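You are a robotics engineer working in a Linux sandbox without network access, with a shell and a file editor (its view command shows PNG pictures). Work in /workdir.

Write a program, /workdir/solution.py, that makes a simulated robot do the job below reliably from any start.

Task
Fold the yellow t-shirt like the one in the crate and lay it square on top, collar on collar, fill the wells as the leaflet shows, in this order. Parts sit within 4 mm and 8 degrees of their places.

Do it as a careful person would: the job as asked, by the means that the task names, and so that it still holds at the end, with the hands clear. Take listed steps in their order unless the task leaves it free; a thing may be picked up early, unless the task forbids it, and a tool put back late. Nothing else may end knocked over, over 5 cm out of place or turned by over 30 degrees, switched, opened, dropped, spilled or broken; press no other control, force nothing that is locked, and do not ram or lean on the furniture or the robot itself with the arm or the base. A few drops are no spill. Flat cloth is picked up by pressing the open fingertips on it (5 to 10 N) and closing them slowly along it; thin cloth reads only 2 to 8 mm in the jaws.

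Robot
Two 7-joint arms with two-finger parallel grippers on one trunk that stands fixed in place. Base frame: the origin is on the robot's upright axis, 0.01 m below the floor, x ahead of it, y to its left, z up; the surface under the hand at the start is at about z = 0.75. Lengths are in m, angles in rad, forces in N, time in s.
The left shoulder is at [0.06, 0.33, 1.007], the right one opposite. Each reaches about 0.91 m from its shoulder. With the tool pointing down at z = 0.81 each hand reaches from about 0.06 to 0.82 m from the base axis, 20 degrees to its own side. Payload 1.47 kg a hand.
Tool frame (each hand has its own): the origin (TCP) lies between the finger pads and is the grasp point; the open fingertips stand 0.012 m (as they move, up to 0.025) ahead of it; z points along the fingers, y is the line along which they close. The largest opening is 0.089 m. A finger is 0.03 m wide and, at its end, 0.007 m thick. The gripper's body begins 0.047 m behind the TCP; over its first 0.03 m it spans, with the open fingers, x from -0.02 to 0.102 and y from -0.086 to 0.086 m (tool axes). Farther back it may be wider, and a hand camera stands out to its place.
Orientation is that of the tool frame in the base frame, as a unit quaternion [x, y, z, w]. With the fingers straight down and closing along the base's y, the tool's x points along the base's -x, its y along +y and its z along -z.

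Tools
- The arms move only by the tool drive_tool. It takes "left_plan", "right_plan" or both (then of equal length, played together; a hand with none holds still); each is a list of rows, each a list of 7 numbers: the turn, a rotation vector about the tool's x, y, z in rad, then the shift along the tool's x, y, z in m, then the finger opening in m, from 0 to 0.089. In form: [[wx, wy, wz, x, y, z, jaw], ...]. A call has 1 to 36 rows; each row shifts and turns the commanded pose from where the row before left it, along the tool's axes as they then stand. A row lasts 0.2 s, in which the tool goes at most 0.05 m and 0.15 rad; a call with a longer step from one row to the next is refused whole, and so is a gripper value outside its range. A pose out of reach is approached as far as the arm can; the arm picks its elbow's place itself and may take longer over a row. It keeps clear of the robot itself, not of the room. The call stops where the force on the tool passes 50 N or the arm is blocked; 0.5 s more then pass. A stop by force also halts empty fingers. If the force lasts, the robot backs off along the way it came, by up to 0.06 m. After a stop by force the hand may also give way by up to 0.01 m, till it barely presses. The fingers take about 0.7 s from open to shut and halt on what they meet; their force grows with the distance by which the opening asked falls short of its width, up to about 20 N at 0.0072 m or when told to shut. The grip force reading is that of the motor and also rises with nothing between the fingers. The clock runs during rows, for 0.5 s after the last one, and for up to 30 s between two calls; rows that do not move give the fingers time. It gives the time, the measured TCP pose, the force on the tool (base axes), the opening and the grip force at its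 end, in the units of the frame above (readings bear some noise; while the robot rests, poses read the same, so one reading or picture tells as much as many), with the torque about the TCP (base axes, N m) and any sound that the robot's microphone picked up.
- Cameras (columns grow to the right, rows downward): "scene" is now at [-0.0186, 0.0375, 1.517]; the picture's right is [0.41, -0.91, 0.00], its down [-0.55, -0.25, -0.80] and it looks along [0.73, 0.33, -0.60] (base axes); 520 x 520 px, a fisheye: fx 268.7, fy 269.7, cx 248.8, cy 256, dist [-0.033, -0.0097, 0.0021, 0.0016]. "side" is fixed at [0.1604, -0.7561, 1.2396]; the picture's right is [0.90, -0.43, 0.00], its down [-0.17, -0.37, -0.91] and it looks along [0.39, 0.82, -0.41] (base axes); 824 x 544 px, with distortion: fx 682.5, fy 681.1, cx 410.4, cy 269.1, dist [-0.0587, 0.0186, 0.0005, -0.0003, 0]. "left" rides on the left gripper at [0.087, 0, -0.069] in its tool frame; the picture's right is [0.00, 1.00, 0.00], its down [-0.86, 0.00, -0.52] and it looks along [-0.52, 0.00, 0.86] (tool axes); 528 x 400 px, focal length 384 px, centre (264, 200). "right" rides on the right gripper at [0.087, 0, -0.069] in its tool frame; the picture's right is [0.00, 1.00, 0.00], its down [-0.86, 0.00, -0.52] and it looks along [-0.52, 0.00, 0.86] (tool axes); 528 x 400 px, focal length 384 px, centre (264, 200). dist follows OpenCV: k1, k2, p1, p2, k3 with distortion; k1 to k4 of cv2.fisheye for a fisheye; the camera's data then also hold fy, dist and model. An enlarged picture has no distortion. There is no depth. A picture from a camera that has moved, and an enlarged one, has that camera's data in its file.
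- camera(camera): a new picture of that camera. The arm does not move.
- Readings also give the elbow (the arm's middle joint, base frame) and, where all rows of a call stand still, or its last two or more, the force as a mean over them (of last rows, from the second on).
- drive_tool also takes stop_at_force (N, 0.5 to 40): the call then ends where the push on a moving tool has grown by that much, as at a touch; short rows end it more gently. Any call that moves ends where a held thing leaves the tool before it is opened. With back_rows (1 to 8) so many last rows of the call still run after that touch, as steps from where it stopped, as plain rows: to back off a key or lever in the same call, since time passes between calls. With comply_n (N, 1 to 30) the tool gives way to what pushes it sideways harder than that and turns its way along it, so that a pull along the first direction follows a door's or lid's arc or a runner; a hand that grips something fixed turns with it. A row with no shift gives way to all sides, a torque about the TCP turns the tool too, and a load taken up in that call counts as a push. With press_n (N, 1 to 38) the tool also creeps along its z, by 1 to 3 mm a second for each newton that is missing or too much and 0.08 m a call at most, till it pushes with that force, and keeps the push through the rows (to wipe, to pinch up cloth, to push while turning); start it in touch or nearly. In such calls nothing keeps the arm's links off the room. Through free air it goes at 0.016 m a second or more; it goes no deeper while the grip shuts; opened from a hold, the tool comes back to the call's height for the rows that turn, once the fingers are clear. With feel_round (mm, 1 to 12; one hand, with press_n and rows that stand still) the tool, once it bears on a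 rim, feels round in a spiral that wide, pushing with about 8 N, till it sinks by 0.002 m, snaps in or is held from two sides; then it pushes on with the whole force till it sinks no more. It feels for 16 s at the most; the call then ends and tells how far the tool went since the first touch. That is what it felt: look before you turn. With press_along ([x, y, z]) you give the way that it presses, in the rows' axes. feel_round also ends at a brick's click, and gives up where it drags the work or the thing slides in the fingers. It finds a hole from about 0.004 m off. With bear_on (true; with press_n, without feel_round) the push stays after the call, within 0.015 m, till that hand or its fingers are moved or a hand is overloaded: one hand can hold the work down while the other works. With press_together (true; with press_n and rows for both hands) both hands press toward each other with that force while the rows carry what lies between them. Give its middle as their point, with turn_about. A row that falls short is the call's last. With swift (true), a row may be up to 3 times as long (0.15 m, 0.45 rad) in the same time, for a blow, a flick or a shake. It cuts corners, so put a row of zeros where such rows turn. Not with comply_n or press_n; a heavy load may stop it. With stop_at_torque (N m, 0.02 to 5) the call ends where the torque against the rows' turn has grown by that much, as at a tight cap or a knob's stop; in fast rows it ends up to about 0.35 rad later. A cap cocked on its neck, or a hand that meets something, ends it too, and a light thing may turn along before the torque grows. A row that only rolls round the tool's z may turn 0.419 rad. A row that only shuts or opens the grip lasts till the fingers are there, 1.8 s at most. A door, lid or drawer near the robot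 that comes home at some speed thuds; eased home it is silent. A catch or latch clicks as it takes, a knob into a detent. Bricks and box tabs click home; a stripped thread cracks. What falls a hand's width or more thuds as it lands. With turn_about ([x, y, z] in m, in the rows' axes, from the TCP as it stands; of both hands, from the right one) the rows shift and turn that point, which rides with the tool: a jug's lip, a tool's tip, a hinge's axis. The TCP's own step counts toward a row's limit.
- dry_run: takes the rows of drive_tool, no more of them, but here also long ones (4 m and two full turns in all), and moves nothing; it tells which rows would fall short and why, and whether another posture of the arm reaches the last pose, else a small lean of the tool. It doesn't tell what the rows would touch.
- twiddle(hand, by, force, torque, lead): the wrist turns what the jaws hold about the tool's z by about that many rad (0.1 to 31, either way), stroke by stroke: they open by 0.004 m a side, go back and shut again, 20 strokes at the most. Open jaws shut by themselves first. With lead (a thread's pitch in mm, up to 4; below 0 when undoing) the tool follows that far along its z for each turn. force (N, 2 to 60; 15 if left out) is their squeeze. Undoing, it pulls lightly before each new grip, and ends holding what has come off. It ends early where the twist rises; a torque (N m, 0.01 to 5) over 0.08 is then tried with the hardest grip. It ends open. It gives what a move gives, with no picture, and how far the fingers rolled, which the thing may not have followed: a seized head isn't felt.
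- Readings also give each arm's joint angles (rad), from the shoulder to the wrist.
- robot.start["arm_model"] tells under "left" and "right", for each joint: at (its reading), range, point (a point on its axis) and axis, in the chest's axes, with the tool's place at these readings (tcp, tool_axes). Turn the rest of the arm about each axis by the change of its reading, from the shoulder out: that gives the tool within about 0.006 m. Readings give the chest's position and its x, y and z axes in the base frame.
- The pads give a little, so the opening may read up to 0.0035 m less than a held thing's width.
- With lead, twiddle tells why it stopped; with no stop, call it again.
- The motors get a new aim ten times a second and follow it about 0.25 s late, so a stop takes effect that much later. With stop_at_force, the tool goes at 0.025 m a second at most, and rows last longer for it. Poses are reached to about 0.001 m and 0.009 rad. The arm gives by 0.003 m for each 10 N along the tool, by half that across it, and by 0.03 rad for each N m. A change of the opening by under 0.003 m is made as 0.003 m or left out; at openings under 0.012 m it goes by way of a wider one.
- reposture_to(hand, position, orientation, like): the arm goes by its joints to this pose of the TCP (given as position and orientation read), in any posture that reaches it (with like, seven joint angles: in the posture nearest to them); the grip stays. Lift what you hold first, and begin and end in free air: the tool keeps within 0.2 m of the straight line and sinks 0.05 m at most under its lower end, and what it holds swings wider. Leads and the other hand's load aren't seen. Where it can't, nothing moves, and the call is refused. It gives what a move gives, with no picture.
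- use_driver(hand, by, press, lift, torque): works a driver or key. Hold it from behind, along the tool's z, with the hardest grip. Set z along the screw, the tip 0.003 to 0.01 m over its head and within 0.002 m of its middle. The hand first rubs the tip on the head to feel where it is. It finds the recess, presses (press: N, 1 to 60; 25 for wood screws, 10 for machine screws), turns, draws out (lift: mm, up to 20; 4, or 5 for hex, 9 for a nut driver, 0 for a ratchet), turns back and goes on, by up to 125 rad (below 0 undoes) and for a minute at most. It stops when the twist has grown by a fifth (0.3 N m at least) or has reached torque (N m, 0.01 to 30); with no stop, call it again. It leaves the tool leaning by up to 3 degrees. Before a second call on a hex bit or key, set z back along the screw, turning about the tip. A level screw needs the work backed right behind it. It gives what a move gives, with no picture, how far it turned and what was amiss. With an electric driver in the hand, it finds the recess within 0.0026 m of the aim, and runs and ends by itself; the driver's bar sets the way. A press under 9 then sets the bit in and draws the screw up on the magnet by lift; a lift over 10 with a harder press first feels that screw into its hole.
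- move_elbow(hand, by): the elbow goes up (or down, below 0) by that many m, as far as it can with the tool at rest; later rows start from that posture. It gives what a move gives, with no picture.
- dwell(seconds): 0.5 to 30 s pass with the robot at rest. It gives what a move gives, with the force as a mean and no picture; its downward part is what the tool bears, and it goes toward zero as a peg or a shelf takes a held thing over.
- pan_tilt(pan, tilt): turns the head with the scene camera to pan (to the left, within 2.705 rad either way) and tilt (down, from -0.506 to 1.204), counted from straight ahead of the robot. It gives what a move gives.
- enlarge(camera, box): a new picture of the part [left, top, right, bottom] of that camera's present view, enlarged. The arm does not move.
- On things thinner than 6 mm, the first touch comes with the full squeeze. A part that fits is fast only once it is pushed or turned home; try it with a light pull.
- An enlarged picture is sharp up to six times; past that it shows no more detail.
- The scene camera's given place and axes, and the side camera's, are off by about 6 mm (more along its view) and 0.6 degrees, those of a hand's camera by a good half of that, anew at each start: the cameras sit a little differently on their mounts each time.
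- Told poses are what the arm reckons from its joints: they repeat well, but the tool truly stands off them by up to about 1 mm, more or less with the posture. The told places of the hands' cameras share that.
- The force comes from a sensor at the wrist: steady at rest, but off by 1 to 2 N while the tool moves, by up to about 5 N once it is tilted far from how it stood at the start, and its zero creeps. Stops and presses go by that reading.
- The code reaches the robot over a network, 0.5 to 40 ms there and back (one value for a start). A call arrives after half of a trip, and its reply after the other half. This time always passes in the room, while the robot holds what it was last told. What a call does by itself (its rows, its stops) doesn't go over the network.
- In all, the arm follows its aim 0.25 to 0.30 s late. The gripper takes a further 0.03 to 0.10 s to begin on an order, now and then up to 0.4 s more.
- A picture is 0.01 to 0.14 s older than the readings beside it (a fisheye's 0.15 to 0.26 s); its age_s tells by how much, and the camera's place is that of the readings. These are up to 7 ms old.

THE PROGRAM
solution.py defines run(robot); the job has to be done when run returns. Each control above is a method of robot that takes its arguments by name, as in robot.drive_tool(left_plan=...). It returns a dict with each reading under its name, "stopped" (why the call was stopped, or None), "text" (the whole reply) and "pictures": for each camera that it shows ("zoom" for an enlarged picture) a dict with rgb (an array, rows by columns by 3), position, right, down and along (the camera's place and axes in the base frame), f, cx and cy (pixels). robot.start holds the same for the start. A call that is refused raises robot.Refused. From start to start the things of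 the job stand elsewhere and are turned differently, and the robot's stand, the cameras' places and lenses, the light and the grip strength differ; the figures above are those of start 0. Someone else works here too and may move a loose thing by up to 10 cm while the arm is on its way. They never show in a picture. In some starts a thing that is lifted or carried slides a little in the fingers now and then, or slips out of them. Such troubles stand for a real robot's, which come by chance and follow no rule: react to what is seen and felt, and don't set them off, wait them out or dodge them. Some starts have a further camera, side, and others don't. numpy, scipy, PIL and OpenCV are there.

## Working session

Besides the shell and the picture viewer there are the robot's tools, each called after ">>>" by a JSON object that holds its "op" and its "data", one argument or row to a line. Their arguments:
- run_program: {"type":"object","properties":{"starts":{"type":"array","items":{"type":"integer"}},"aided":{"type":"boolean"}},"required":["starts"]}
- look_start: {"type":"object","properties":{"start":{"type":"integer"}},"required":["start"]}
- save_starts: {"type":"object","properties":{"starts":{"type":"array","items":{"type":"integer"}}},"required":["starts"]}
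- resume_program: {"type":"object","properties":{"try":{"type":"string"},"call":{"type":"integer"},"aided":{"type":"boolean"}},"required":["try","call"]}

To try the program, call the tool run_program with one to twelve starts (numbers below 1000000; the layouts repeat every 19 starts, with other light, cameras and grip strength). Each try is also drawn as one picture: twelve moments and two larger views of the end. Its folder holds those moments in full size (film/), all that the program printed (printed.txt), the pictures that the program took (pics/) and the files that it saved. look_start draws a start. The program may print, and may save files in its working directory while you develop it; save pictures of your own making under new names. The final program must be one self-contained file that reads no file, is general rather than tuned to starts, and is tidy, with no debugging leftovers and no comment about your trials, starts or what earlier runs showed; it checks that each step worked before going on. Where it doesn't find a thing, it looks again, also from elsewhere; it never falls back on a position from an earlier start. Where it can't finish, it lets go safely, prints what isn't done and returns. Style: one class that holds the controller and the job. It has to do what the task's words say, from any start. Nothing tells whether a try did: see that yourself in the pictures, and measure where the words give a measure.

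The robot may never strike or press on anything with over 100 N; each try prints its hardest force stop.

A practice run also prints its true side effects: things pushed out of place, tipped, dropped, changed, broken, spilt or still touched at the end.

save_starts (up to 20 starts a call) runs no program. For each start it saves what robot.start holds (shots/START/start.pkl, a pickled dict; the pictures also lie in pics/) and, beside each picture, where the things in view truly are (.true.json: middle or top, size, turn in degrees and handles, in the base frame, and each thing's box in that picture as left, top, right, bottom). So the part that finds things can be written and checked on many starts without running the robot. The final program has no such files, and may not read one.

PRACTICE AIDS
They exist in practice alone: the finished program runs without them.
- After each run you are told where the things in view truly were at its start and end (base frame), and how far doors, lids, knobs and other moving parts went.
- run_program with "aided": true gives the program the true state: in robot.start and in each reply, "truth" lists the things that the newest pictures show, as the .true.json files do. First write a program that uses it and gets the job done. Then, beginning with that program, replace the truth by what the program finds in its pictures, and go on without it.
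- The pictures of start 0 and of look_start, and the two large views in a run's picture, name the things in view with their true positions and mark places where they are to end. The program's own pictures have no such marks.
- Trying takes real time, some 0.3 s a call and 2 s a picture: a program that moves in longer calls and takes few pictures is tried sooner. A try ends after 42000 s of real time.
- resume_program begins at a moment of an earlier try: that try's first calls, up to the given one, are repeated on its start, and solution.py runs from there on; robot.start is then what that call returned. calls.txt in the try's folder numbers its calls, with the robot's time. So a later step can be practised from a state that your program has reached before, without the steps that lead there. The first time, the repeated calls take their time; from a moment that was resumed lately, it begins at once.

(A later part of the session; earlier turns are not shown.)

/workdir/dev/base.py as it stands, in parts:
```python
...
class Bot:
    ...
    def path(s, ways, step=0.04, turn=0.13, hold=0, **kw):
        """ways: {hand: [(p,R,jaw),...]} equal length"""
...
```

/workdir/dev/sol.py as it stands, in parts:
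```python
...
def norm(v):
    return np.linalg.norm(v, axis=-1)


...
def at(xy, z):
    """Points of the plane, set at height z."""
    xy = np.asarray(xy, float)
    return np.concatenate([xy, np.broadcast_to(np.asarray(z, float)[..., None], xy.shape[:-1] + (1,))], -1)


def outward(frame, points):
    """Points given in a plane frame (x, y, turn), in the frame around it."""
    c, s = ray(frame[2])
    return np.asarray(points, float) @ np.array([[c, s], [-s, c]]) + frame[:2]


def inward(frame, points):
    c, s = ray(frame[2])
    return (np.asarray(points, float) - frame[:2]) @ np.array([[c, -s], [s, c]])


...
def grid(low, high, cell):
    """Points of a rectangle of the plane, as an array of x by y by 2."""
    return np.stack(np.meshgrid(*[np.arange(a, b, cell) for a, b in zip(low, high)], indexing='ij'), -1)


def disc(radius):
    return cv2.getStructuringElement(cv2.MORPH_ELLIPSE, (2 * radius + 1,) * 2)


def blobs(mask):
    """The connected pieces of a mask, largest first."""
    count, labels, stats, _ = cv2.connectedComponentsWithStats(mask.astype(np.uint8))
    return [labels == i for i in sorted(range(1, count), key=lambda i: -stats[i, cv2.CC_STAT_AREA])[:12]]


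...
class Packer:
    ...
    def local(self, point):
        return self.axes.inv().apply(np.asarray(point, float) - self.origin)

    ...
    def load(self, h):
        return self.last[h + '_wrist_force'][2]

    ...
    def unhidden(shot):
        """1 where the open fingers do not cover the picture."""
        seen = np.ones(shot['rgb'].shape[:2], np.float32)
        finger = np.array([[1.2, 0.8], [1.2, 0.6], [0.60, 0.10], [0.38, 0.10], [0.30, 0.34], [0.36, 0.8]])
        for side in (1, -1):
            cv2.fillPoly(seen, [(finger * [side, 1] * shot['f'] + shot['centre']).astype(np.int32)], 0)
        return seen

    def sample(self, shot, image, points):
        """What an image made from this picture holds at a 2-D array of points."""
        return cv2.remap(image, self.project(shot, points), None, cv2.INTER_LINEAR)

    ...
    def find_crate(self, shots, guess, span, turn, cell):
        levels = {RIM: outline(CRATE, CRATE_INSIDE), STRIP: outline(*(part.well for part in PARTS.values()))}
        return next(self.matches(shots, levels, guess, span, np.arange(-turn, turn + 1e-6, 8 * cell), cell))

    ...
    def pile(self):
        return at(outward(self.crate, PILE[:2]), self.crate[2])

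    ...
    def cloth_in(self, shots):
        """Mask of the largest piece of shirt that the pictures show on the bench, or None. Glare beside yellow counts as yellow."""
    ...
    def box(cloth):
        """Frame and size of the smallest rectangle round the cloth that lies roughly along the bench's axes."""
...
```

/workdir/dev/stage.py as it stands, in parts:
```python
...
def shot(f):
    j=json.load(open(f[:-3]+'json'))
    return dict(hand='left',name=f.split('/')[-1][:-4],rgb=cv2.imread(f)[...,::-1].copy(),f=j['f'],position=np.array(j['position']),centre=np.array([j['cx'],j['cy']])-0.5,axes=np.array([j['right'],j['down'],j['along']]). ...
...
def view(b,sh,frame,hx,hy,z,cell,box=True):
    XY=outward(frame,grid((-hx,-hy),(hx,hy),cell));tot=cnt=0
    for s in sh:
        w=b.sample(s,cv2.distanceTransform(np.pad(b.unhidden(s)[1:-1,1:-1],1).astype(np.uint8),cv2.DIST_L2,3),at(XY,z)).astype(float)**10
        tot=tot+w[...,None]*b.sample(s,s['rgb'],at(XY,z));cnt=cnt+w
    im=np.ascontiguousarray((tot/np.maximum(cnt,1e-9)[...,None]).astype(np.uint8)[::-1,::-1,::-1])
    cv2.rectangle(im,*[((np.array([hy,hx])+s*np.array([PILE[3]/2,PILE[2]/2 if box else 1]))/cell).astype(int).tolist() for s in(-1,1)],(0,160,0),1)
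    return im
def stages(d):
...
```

View /workdir/tmp/a.png

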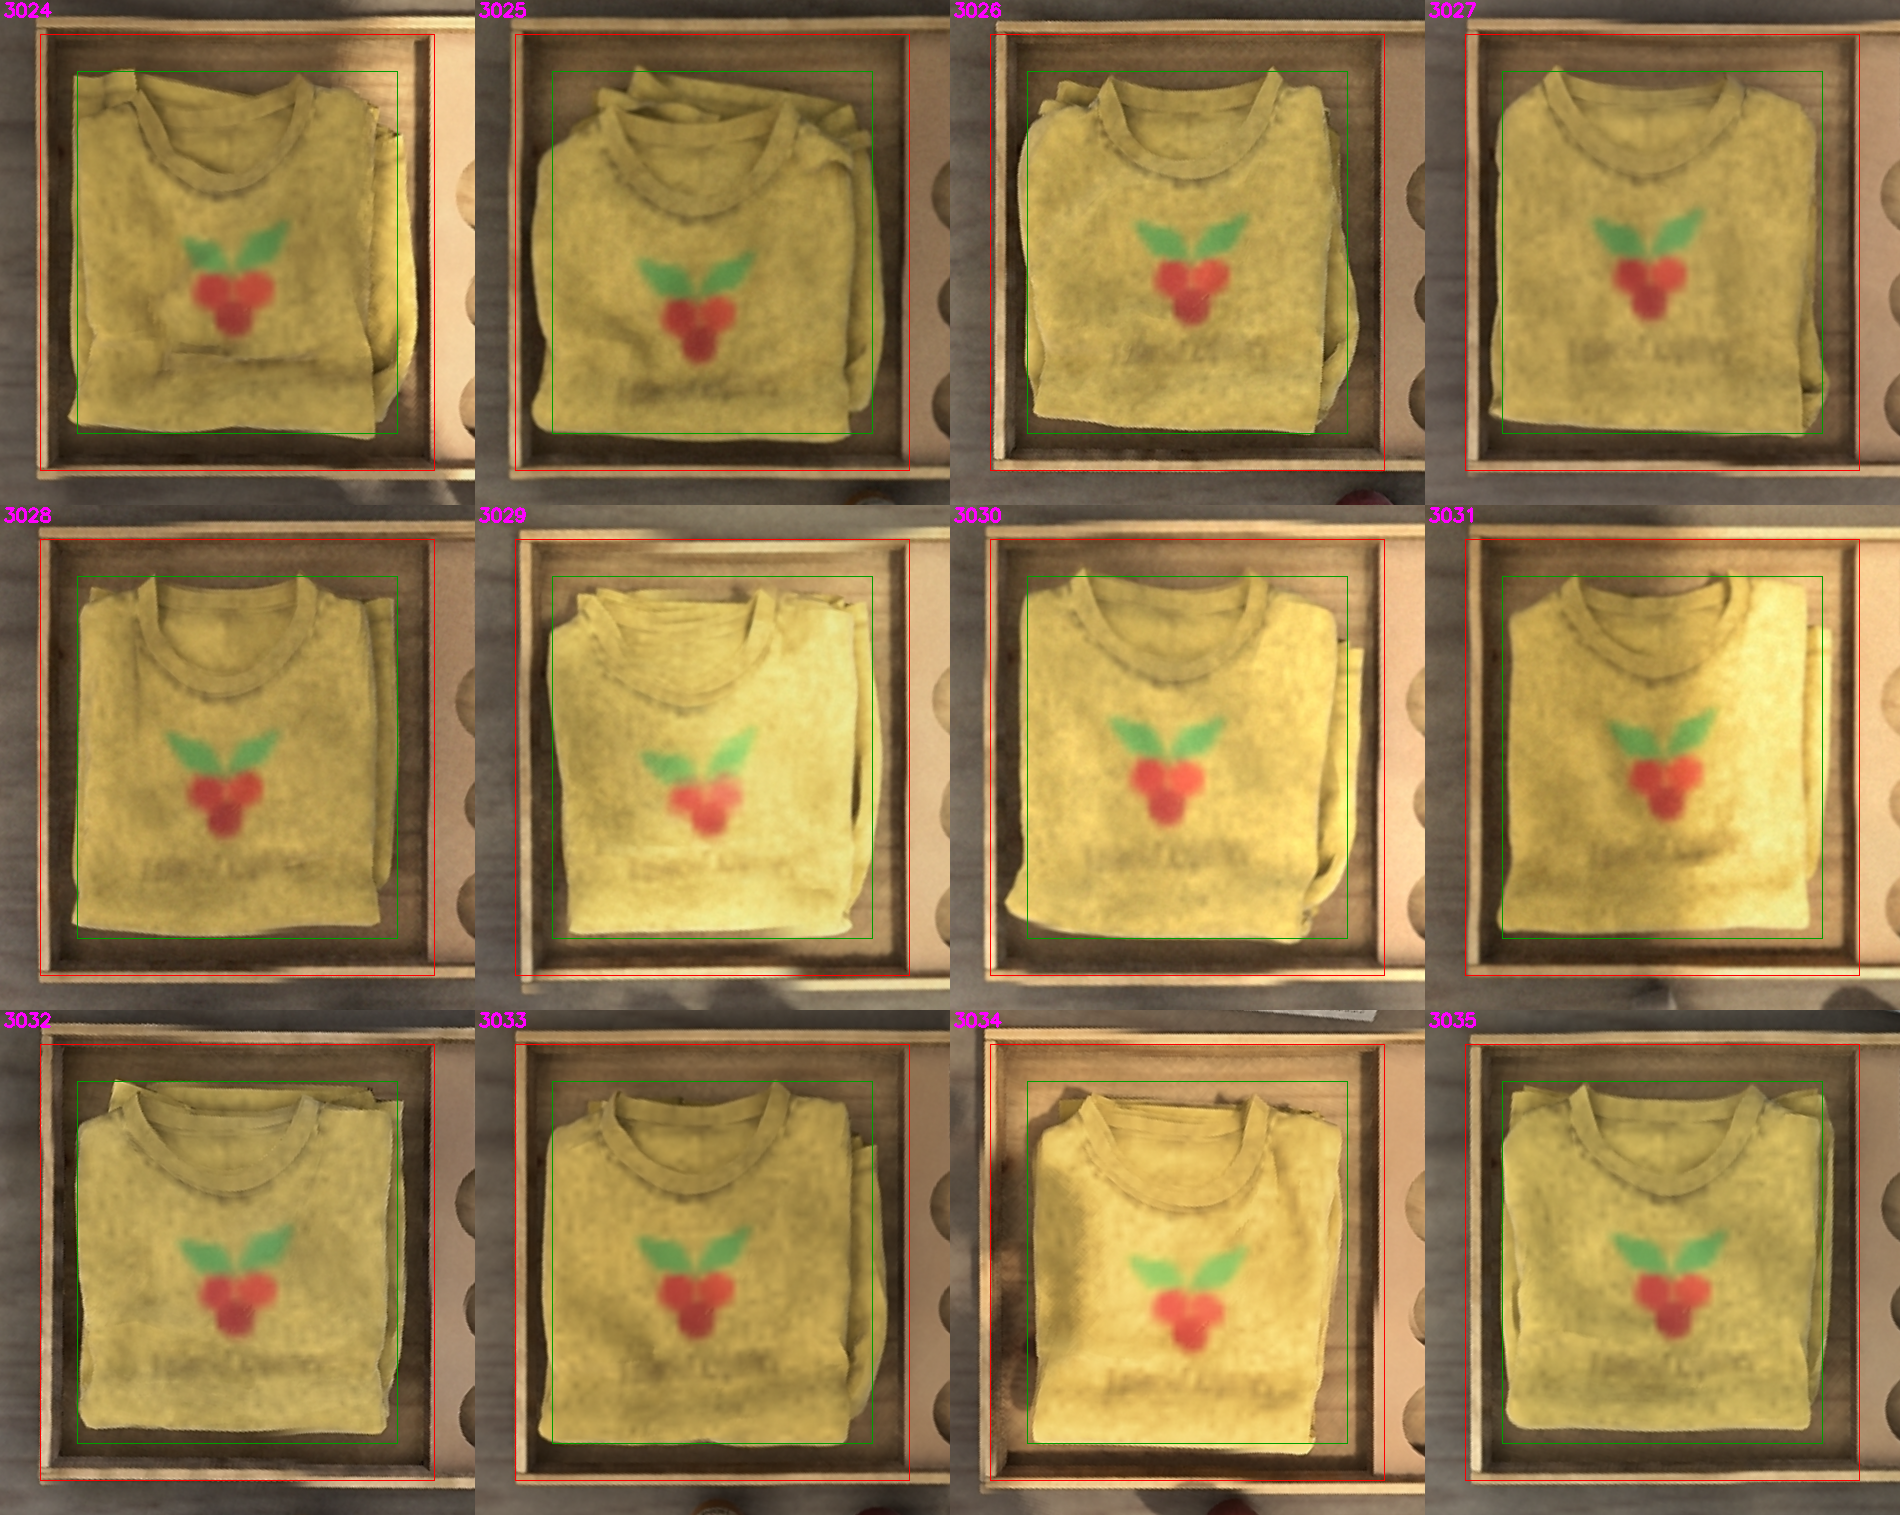

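```bash
cd /workdir && cat dev/stage.py && python dev/stage.py '061_*' 3
```

```text
"""stage.py RUNGLOB cols [n] : (n views before the strip) strip | packet | pile, rectified, from the program's own pictures"""
import sys,glob,json,cv2,numpy as np
sys.path.insert(0,'/workdir/dev')
from sol import *
def shot(f):
    j=json.load(open(f[:-3]+'json'))
    return dict(hand='left',name=f.split('/')[-1][:-4],rgb=cv2.imread(f)[...,::-1].copy(),f=j['f'],position=np.array(j['position']),centre=np.array([j['cx'],j['cy']])-0.5,axes=np.array([j['right'],j['down'],j['along']]).T)
class R: start={}
def view(b,sh,frame,hx,hy,z,cell,box=True):
    XY=outward(frame,grid((-hx,-hy),(hx,hy),cell));tot=cnt=0
    for s in sh:
        w=b.sample(s,cv2.distanceTransform(np.pad(b.unhidden(s)[1:-1,1:-1],1).astype(np.uint8),cv2.DIST_L2,3),at(XY,z)).astype(float)**10
        tot=tot+w[...,None]*b.sample(s,s['rgb'],at(XY,z));cnt=cnt+w
    im=np.ascontiguousarray((tot/np.maximum(cnt,1e-9)[...,None]).astype(np.uint8)[::-1,::-1,::-1])
    cv2.rectangle(im,*[((np.array([hy,hx])+s*np.array([PILE[3]/2,PILE[2]/2 if box else 1]))/cell).astype(int).tolist() for s in(-1,1)],(0,160,0),1)
    return im
def stages(d):
    F=sorted([f for f in glob.glob(d+'/pics/*t.png')],key=lambda f:int(f.split('/')[-1].split('_')[0]));S=[shot(f) for f in F]
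    b=Packer(R);best=None
    for i in range(len(S)-1):
        a,c=[s['position']+0.45*s['axes'][:,2] for s in S[i:i+2]]
        if norm(a-c)<0.012 and 0.2<S[i]['axes'][:,0]@S[i+1]['axes'][:,0]<0.55 and abs(S[i]['axes'][2,2]-S[i+1]['axes'][2,2])<0.15: best=i,(a+c)/2
    if not best: return None
    i,p=best;b.origin=p-[0,0,0.043];sh=S[i:i+2]
    c=b.find_crate(sh,np.array([0,-0.05,0.]),0.08,1.0,0.003)[0];c=b.find_crate(sh,c,0.012,0.024,0.001)[0]
    b.rebase(at(outward(c,[-0.33,0.1855]),c[2]));b.crate=np.array([0.33,-0.1855,0])
    def pairs(dist):
        out=[]
        for k in range(14,i-1):
            a,c=[b.local(s['position']+dist*s['axes'][:,2]) for s in S[k:k+2]]
            if abs(a[2])<0.02 and abs(c[2])<0.02 and abs(a[1]-c[1]-0.4*dist)<0.008 and all('left' in s['name'] for s in S[k:k+2]): out.append(S[k:k+2])
        return out
    return b,pairs(0.6),pairs(0.45),sh
if __name__=='__main__':
  cols=int(sys.argv[2]);n=int(sys.argv[3]) if len(sys.argv)>3 else 0;cell=(0.9+0.42*n)*cols/1900;ims=[]
  for pat in sys.argv[1].split(','):
    for d in sorted(glob.glob('/workdir/runs/'+pat)):
        st=stages(d)
        if not st: continue
        b,obs,pk,sh=st;row=[]
        fr=b.box(b.bench[b.cloth_in(obs[-1])])[0]
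        row=[view(b,o,fr,0.25,0.21,0.005,cell,0) for o in obs[len(obs)-1-n:-1]]+[view(b,obs[-1],fr,0.25,0.15,0.008,cell,0)]
        fr=b.box(b.bench[b.cloth_in(pk[-1])])[0]
        two=[view(b,pk[-1],fr,0.25,0.15,0.012,cell),view(b,sh,b.pile(),0.25,0.15,0.04,cell)]
        im=np.hstack(row+two);cv2.putText(im,d.split('start')[-1],(3,16),0,0.6,(255,0,255),2);ims.append(im)
  ims+=[0*ims[0]]*(-len(ims)%cols)
  cv2.imwrite('/workdir/tmp/a.png',np.vstack([np.hstack(ims[i:i+cols]) for i in range(0,len(ims),cols)]))
```

View /workdir/tmp/a.png

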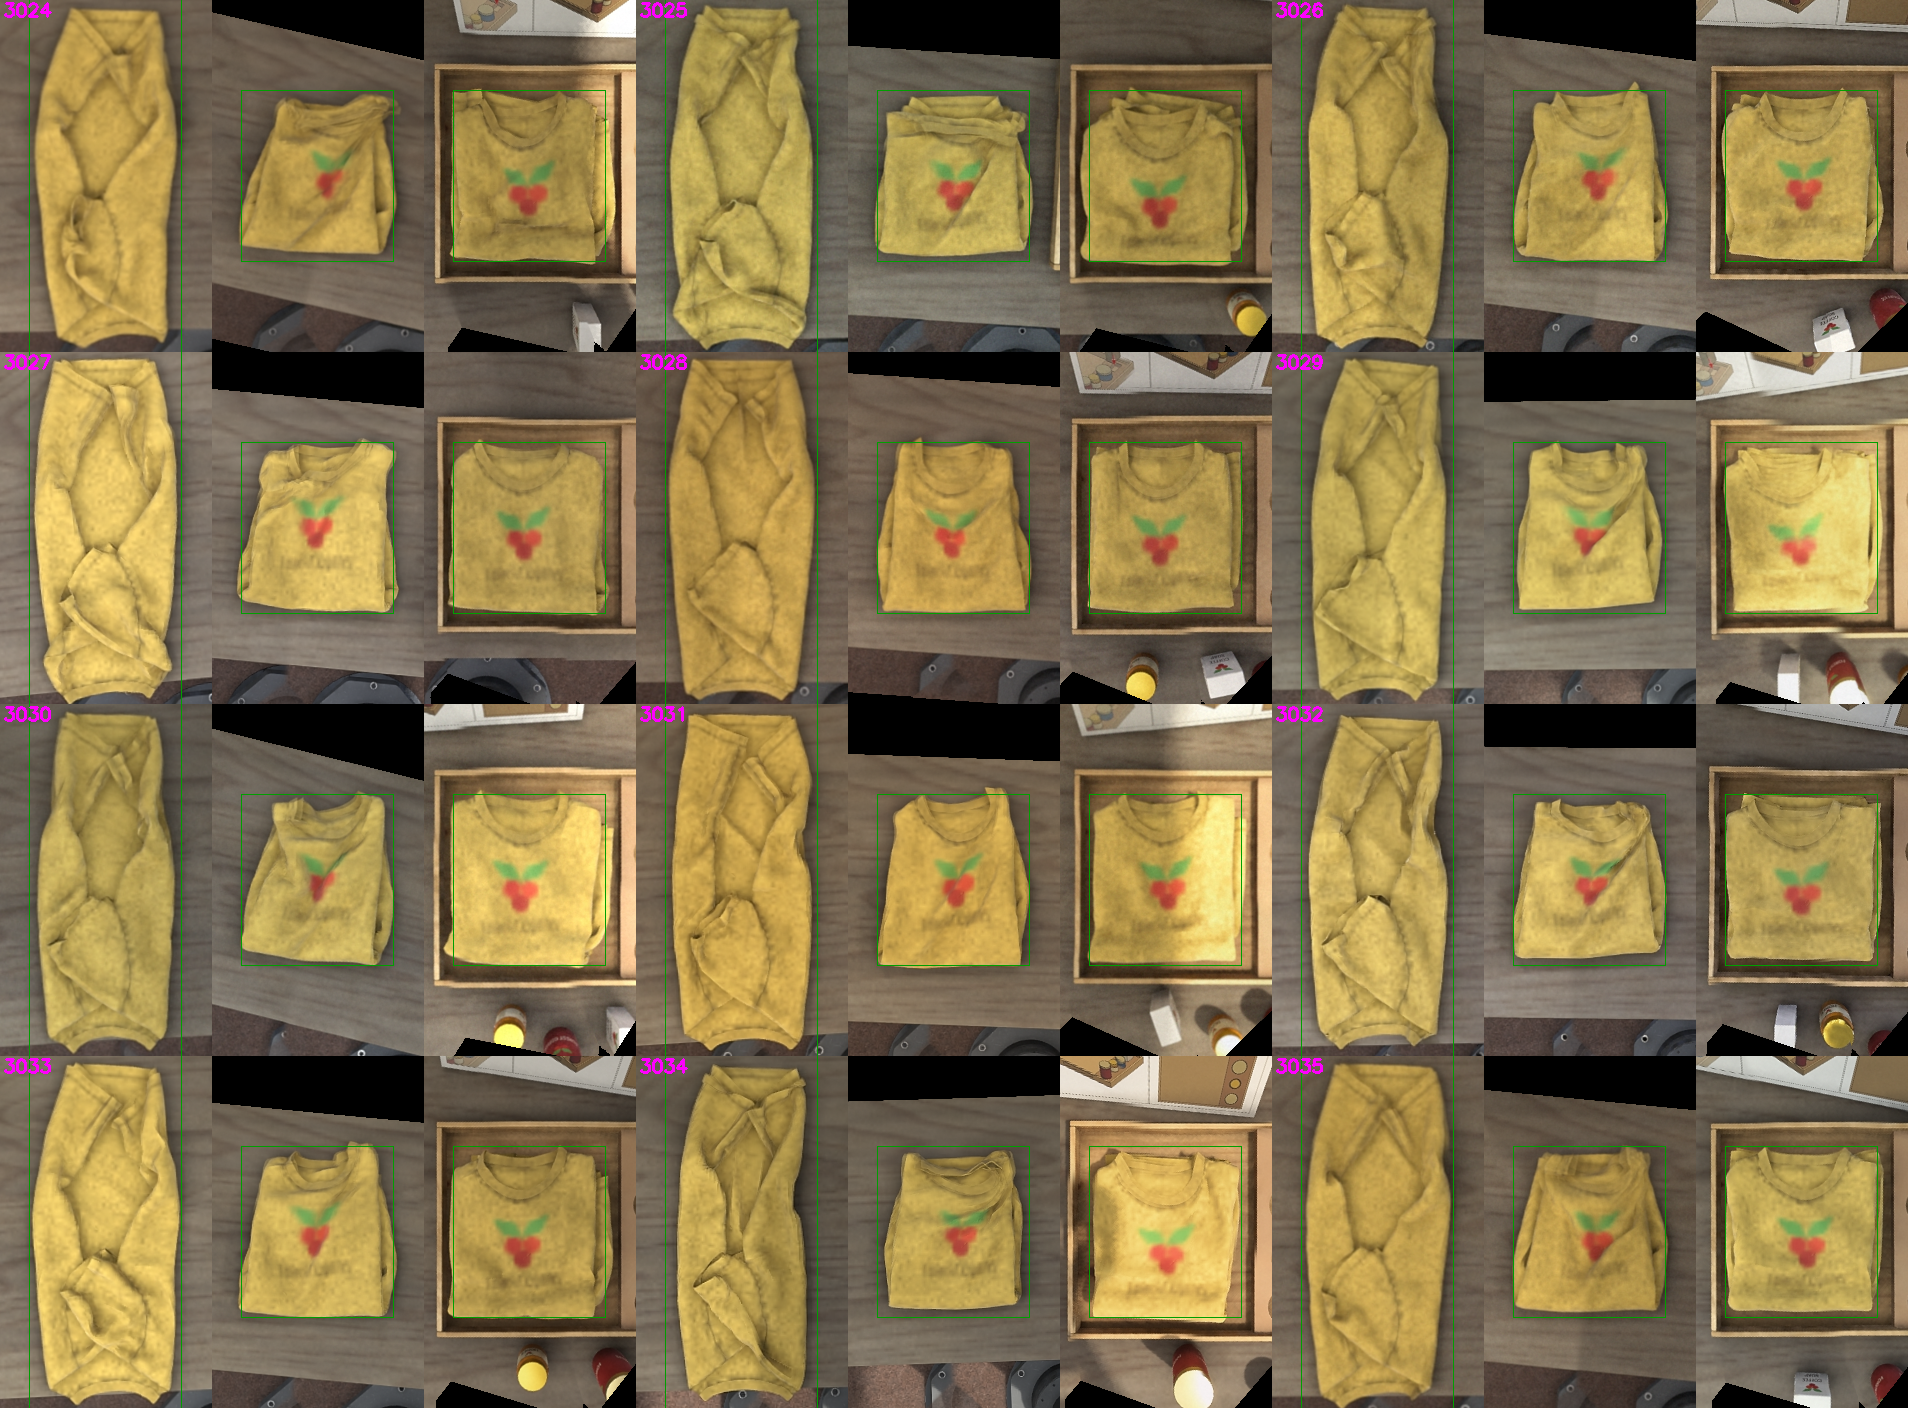

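```bash
cd /workdir && cat > dev/ref.py <<'E'
"""ref.py RUNGLOB cols : the reference pile before | after, rectified"""
import sys,glob,cv2,numpy as np
sys.path.insert(0,'/workdir/dev')
from stage import *
cols=int(sys.argv[2]);cell=0.62*cols/1900;ims=[]
for pat in sys.argv[1].split(','):
  for d in sorted(glob.glob('/workdir/runs/'+pat)):
    b,obs,pk,sh=stages(d)
    after=view(b,sh,b.pile(),0.165,0.155,0.04,cell)
    F=sorted([f for f in glob.glob(d+'/pics/*t.png')],key=lambda f:int(f.split('/')[-1].split('_')[0]));S=[shot(f) for f in F]
    for s in S[8:]:
        a=b.local(s['position']+0.55*s['axes'][:,2])
        if abs(a[2])<0.012 and norm(a[:2]-[0.3,-0.1855])<0.1:
            fr,sc=b.find_crate([s],b.crate,0.15,0.2,0.003)
            if sc>0.3:
                b.crate=b.find_crate([s],fr,0.012,0.024,0.001)[0];break
    im=np.hstack([view(b,[s],b.pile(),0.165,0.155,0.022,cell),after]);cv2.putText(im,d.split('start')[-1],(3,16),0,0.6,(255,0,255),2);ims.append(im)
ims+=[0*ims[0]]*(-len(ims)%cols)
cv2.imwrite('/workdir/tmp/a.png',np.vstack([np.hstack(ims[i:i+cols]) for i in range(0,len(ims),cols)]))
E
python dev/ref.py '061_start3024,061_start3026,061_start3030,061_start3034' 2
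```

```text
(no output)
```

View /workdir/tmp/a.png

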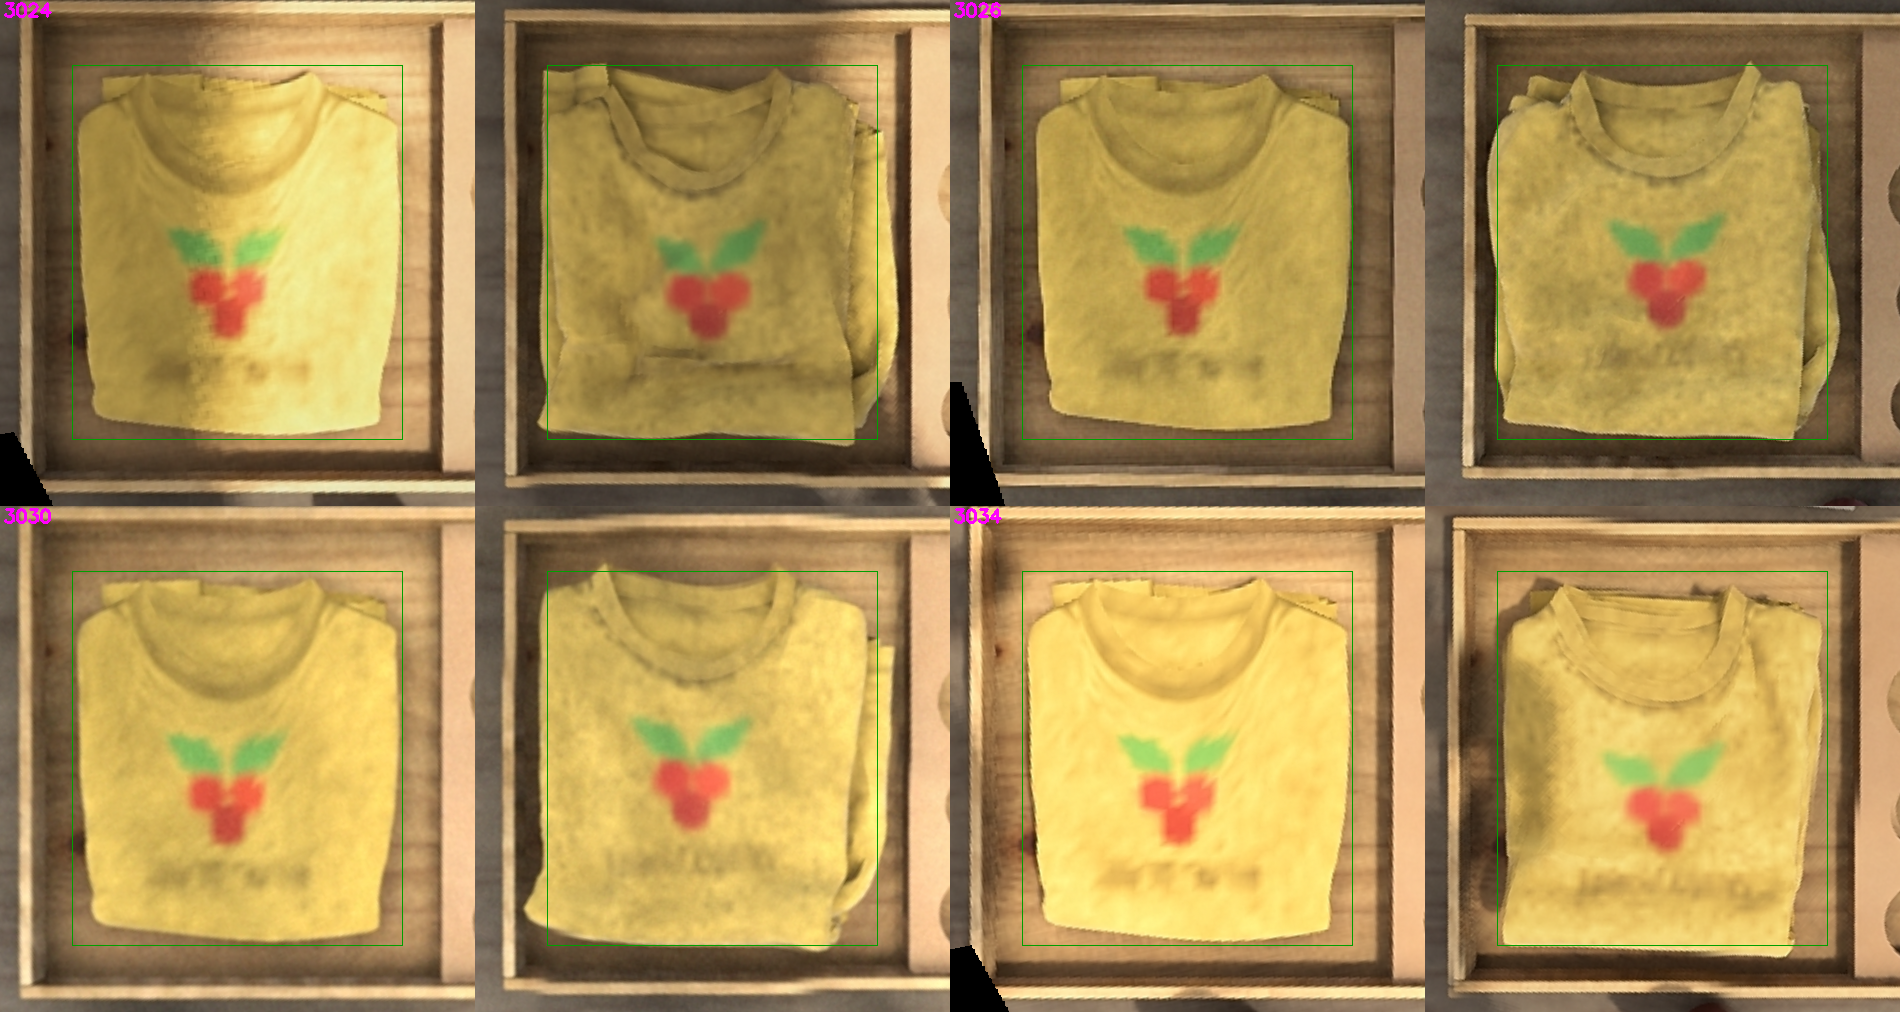

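```bash
cd /workdir && grep -h -A12 '"folded yellow' start0/pics/*.true.json shots/0/pics/*scene*.true.json 2>/dev/null | head -30; python - <<'E'
import glob,json
for f in glob.glob('/workdir/shots/*/pics/*.true.json')[:400]:
    j=json.load(open(f))
    L=j if isinstance(j,list) else j.get('things',j)
    t=[x for x in L if 'folded' in str(x)]
    if t: print(f,t);break
E
cat > dev/meas.py <<'E'
"""meas.py RUNGLOB cols : silhouettes of the laid shirt and measures"""
import sys,glob,cv2,numpy as np,pickle,os
sys.path.insert(0,'/workdir/dev')
from stage import *
C=0.001
def silhouette(b,sh,frame,z,hx=0.17,hy=0.16,core=(0.085,0.07),outer=(0.145,0.135)):
    P=grid((-hx,-hy),(hx,hy),C);XY=outward(frame,P);tot=cnt=0
    for s in sh:
        w=b.sample(s,cv2.distanceTransform(np.pad(b.unhidden(s)[1:-1,1:-1],1).astype(np.uint8),cv2.DIST_L2,3),at(XY,z)).astype(float)**10
        tot=tot+w[...,None]*b.sample(s,s['rgb'],at(XY,z));cnt=cnt+w
    im=(tot/np.maximum(cnt,1e-9)[...,None]).astype(np.uint8)
    L=np.log(cv2.GaussianBlur(im,(0,0),1)+4.0);y=L@[-1.5,2.5,-1]
    f=np.dstack([np.clip(128+300*(y-0.25),0,255),np.clip(128+600*(L[...,1]-L[...,0]+0.1),0,255),np.clip(im[...,1]*0.3,0,255)]).astype(np.uint8)
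    inner=(abs(P)<core).all(-1);ref=np.median(y[inner])
    m=np.where(y>ref-0.2,cv2.GC_PR_FGD,cv2.GC_PR_BGD).astype(np.uint8);m[inner&(abs(y-ref)<0.15)]=cv2.GC_FGD;m[(abs(P)>outer).any(-1)]=cv2.GC_BGD
    cv2.grabCut(f,m,None,np.zeros((1,65)),np.zeros((1,65)),3,cv2.GC_INIT_WITH_MASK)
    k=((m==cv2.GC_FGD)|(m==cv2.GC_PR_FGD)|inner).astype(np.uint8)
    k=binary_fill_holes(blobs(cv2.morphologyEx(cv2.morphologyEx(k,cv2.MORPH_CLOSE,disc(3)),cv2.MORPH_OPEN,disc(2)))[0])
    return im,k,P
def measures(k,P):
    p=P[k];lo,hi=p.min(0),p.max(0)
    (_,_),(a,c),ang=cv2.minAreaRect((p/C).astype(np.float32))
    rows,colsn=k.sum(1),k.sum(0)
    bx=P[rows>0.5*rows.max(),0,0];by=P[0,colsn>0.5*colsn.max(),1]
    out=np.array([hi[0]-bx.max(),bx.min()-lo[0],hi[1]-by.max(),by.min()-lo[1]])
    return dict(L=hi[0]-lo[0],W=hi[1]-lo[1],bL=np.ptp(bx),bW=np.ptp(by),far=hi[0],near=lo[0],left=hi[1],right=lo[1],fill=k.sum()/(a*c),oF=out[0],oN=out[1],oL=out[2],oR=out[3])
if __name__=='__main__':
  cols=int(sys.argv[2]);ims=[];T=[]
  for pat in sys.argv[1].split(','):
    for d in sorted(glob.glob('/workdir/runs/'+pat)):
        st=stages(d)
        if not st: continue
        b,obs,pk,sh=st
        im,k,P=silhouette(b,sh,b.pile(),0.036);M=measures(k,P)
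        cl=b.bench[b.cloth_in(obs[-1])];fr,sz=b.box(cl);M['sW']=sz[1];q=inward(fr,cl)
        for nm,x in(('s-.15',-0.15),('s-.05',-0.05),('s.03',0.03),('s.1',0.1),('s.2',0.2)): M[nm]=np.ptp(q[abs(q[:,0]-x)<0.004,1])
        M['pL'],M['pW']=b.box(b.bench[b.cloth_in(pk[-1])])[1]
        if not T: print('     ',' '.join('%5s'%n for n in M))
        print(d.split('start')[-1].rjust(5),' '.join('%5.0f'%(1000*v) for v in M.values()));T.append(list(M.values()))
        im=im.copy();im[k&~(cv2.erode(k.astype(np.uint8),disc(1))>0)]=255,0,255
        im=np.ascontiguousarray(im[::-1,::-1,::-1]);cv2.putText(im,d.split('start')[-1],(3,16),0,0.6,(255,0,255),2);ims.append(im)
  print(' mean',' '.join('%5.0f'%(1000*v) for v in np.mean(T,0)));print('   sd',' '.join('%5.0f'%(1000*v) for v in np.std(T,0)))
  ims+=[0*ims[0]]*(-len(ims)%cols)
  cv2.imwrite('/workdir/tmp/a.png',np.vstack([np.hstack(ims[i:i+cols]) for i in range(0,len(ims),cols)]))
E
python dev/meas.py '060_*,061_*' 6
```

```text
/workdir/shots/3/pics/000_side.true.json [{'name': 'folded yellow t-shirt', 'centre': [0.76, -0.182, 0.757], 'size': [0.215, 0.244, 0.021], 'yaw': -91.0, 'tilt': 0, 'foot_top_z': [0.747, 0.768], 'box': [415, 312, 614, 379]}]
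          L     W    bL    bW   far  near  left right  fill    oF    oN    oL    oR    sW s-.15 s-.05  s.03   s.1   s.2    pL    pW
 3012   245   231   232   217   124  -121   117  -114   896     8     5     5     9   192   176   192   202   180   152   238   214
 3013   246   241   230   230   120  -126   120  -121   907    11     5     3     8   203   198   204   212   194   168   217   219
 3014   248   228   234   217   125  -123   121  -107   905    12     2     5     6   189   166   180   194   192   156   234   203
 3015   241   220   232   212   118  -123   114  -106   923     5     4     6     2   192   187   195   197   185   159   222   202
 3016   239   226   229   216   127  -112   110  -116   909     9     1     4     6   184   182   184   186   174   152   241   198
 3017   241   230   226   218   118  -123   107  -123   896    11     4     5     7   194   176   194   204   176   146   230   210
 3018   241   231   232   219   112  -129   118  -113   925     4     5     3     9   184   188   184   158   154   138   231   210
 3019   246   241   233   225   123  -123   121  -120   889    10     3    10     6   192   176   195   198   182   164   235   218
 3020   249   245   234   223   125  -124   122  -123   871    12     3     9    13   197   168   192   206   192   160   223   218
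 3021   255   241   234   223   132  -123   125  -116   873    18     3     9     9   198   184   194   178   190   166   242   205
 3022   243   230   232   217   121  -122   115  -115   913    10     1     6     7   190   176   190   196   192   160   240   206
 3023   245   219   231   209   126  -119   105  -114   924    13     1     6     4   193   176   182   188   190   158   223   200
 3024   252   240   234   228   125  -127   116  -124   903    13     5     3     9   190   172   182   202   190   142   218   215
 3025   257   245   239   231   126  -131   126  -119   868    15     3     7     7   198   188   202   206   182   152   228   219
 3026   249   234   233   216   125  -124   117  -117   880    12     4     6    12   193   180   192   200   172   146   240   210
 3027   252   232   234   218   126  -126   118  -114   895    13     5     4    10   194   167   193   201   195   161   234   215
 3028   248   225   233   215   125  -123   113  -112   910    10     5     5     5   200   176   198   208   200   164   239   212
 3029   239   228   230   213   115  -124   113  -115   909     4     5    10     5   184   180   186   190   172   148   230   200
 3030   256   244   238   229   129  -127   124  -120   893    15     3    10     5   185   178   190   187   158   147   232   207
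 3031   248   230   231   215   126  -122   115  -115   890    13     4    11     4   194   183   199   191   189   167   249   208
 3032   242   227   235   221   124  -118   112  -115   942     4     3     4     2   185   178   190   182   166   152   218   206
 3033   249   240   234   229   123  -126   119  -121   894    13     2     4     7   199   188   198   207   188   146   240   215
 3034   245   210   232   201   114  -131   105  -105   923     7     6     2     7   177   176   182   166   170   150   218   189
 3035   236   229   228   225   121  -115   111  -118   947     7     1     2     2   196   178   196   206   188   162   226   213
 mean   246   232   233   219   123  -123   116  -116   904    10     3     6     7   192   179   192   194   182   155   231   209
   sd     5     9     3     7     5     4     6     5    20     4     1     3     3     6     7     7    13    12     8     9     7
```

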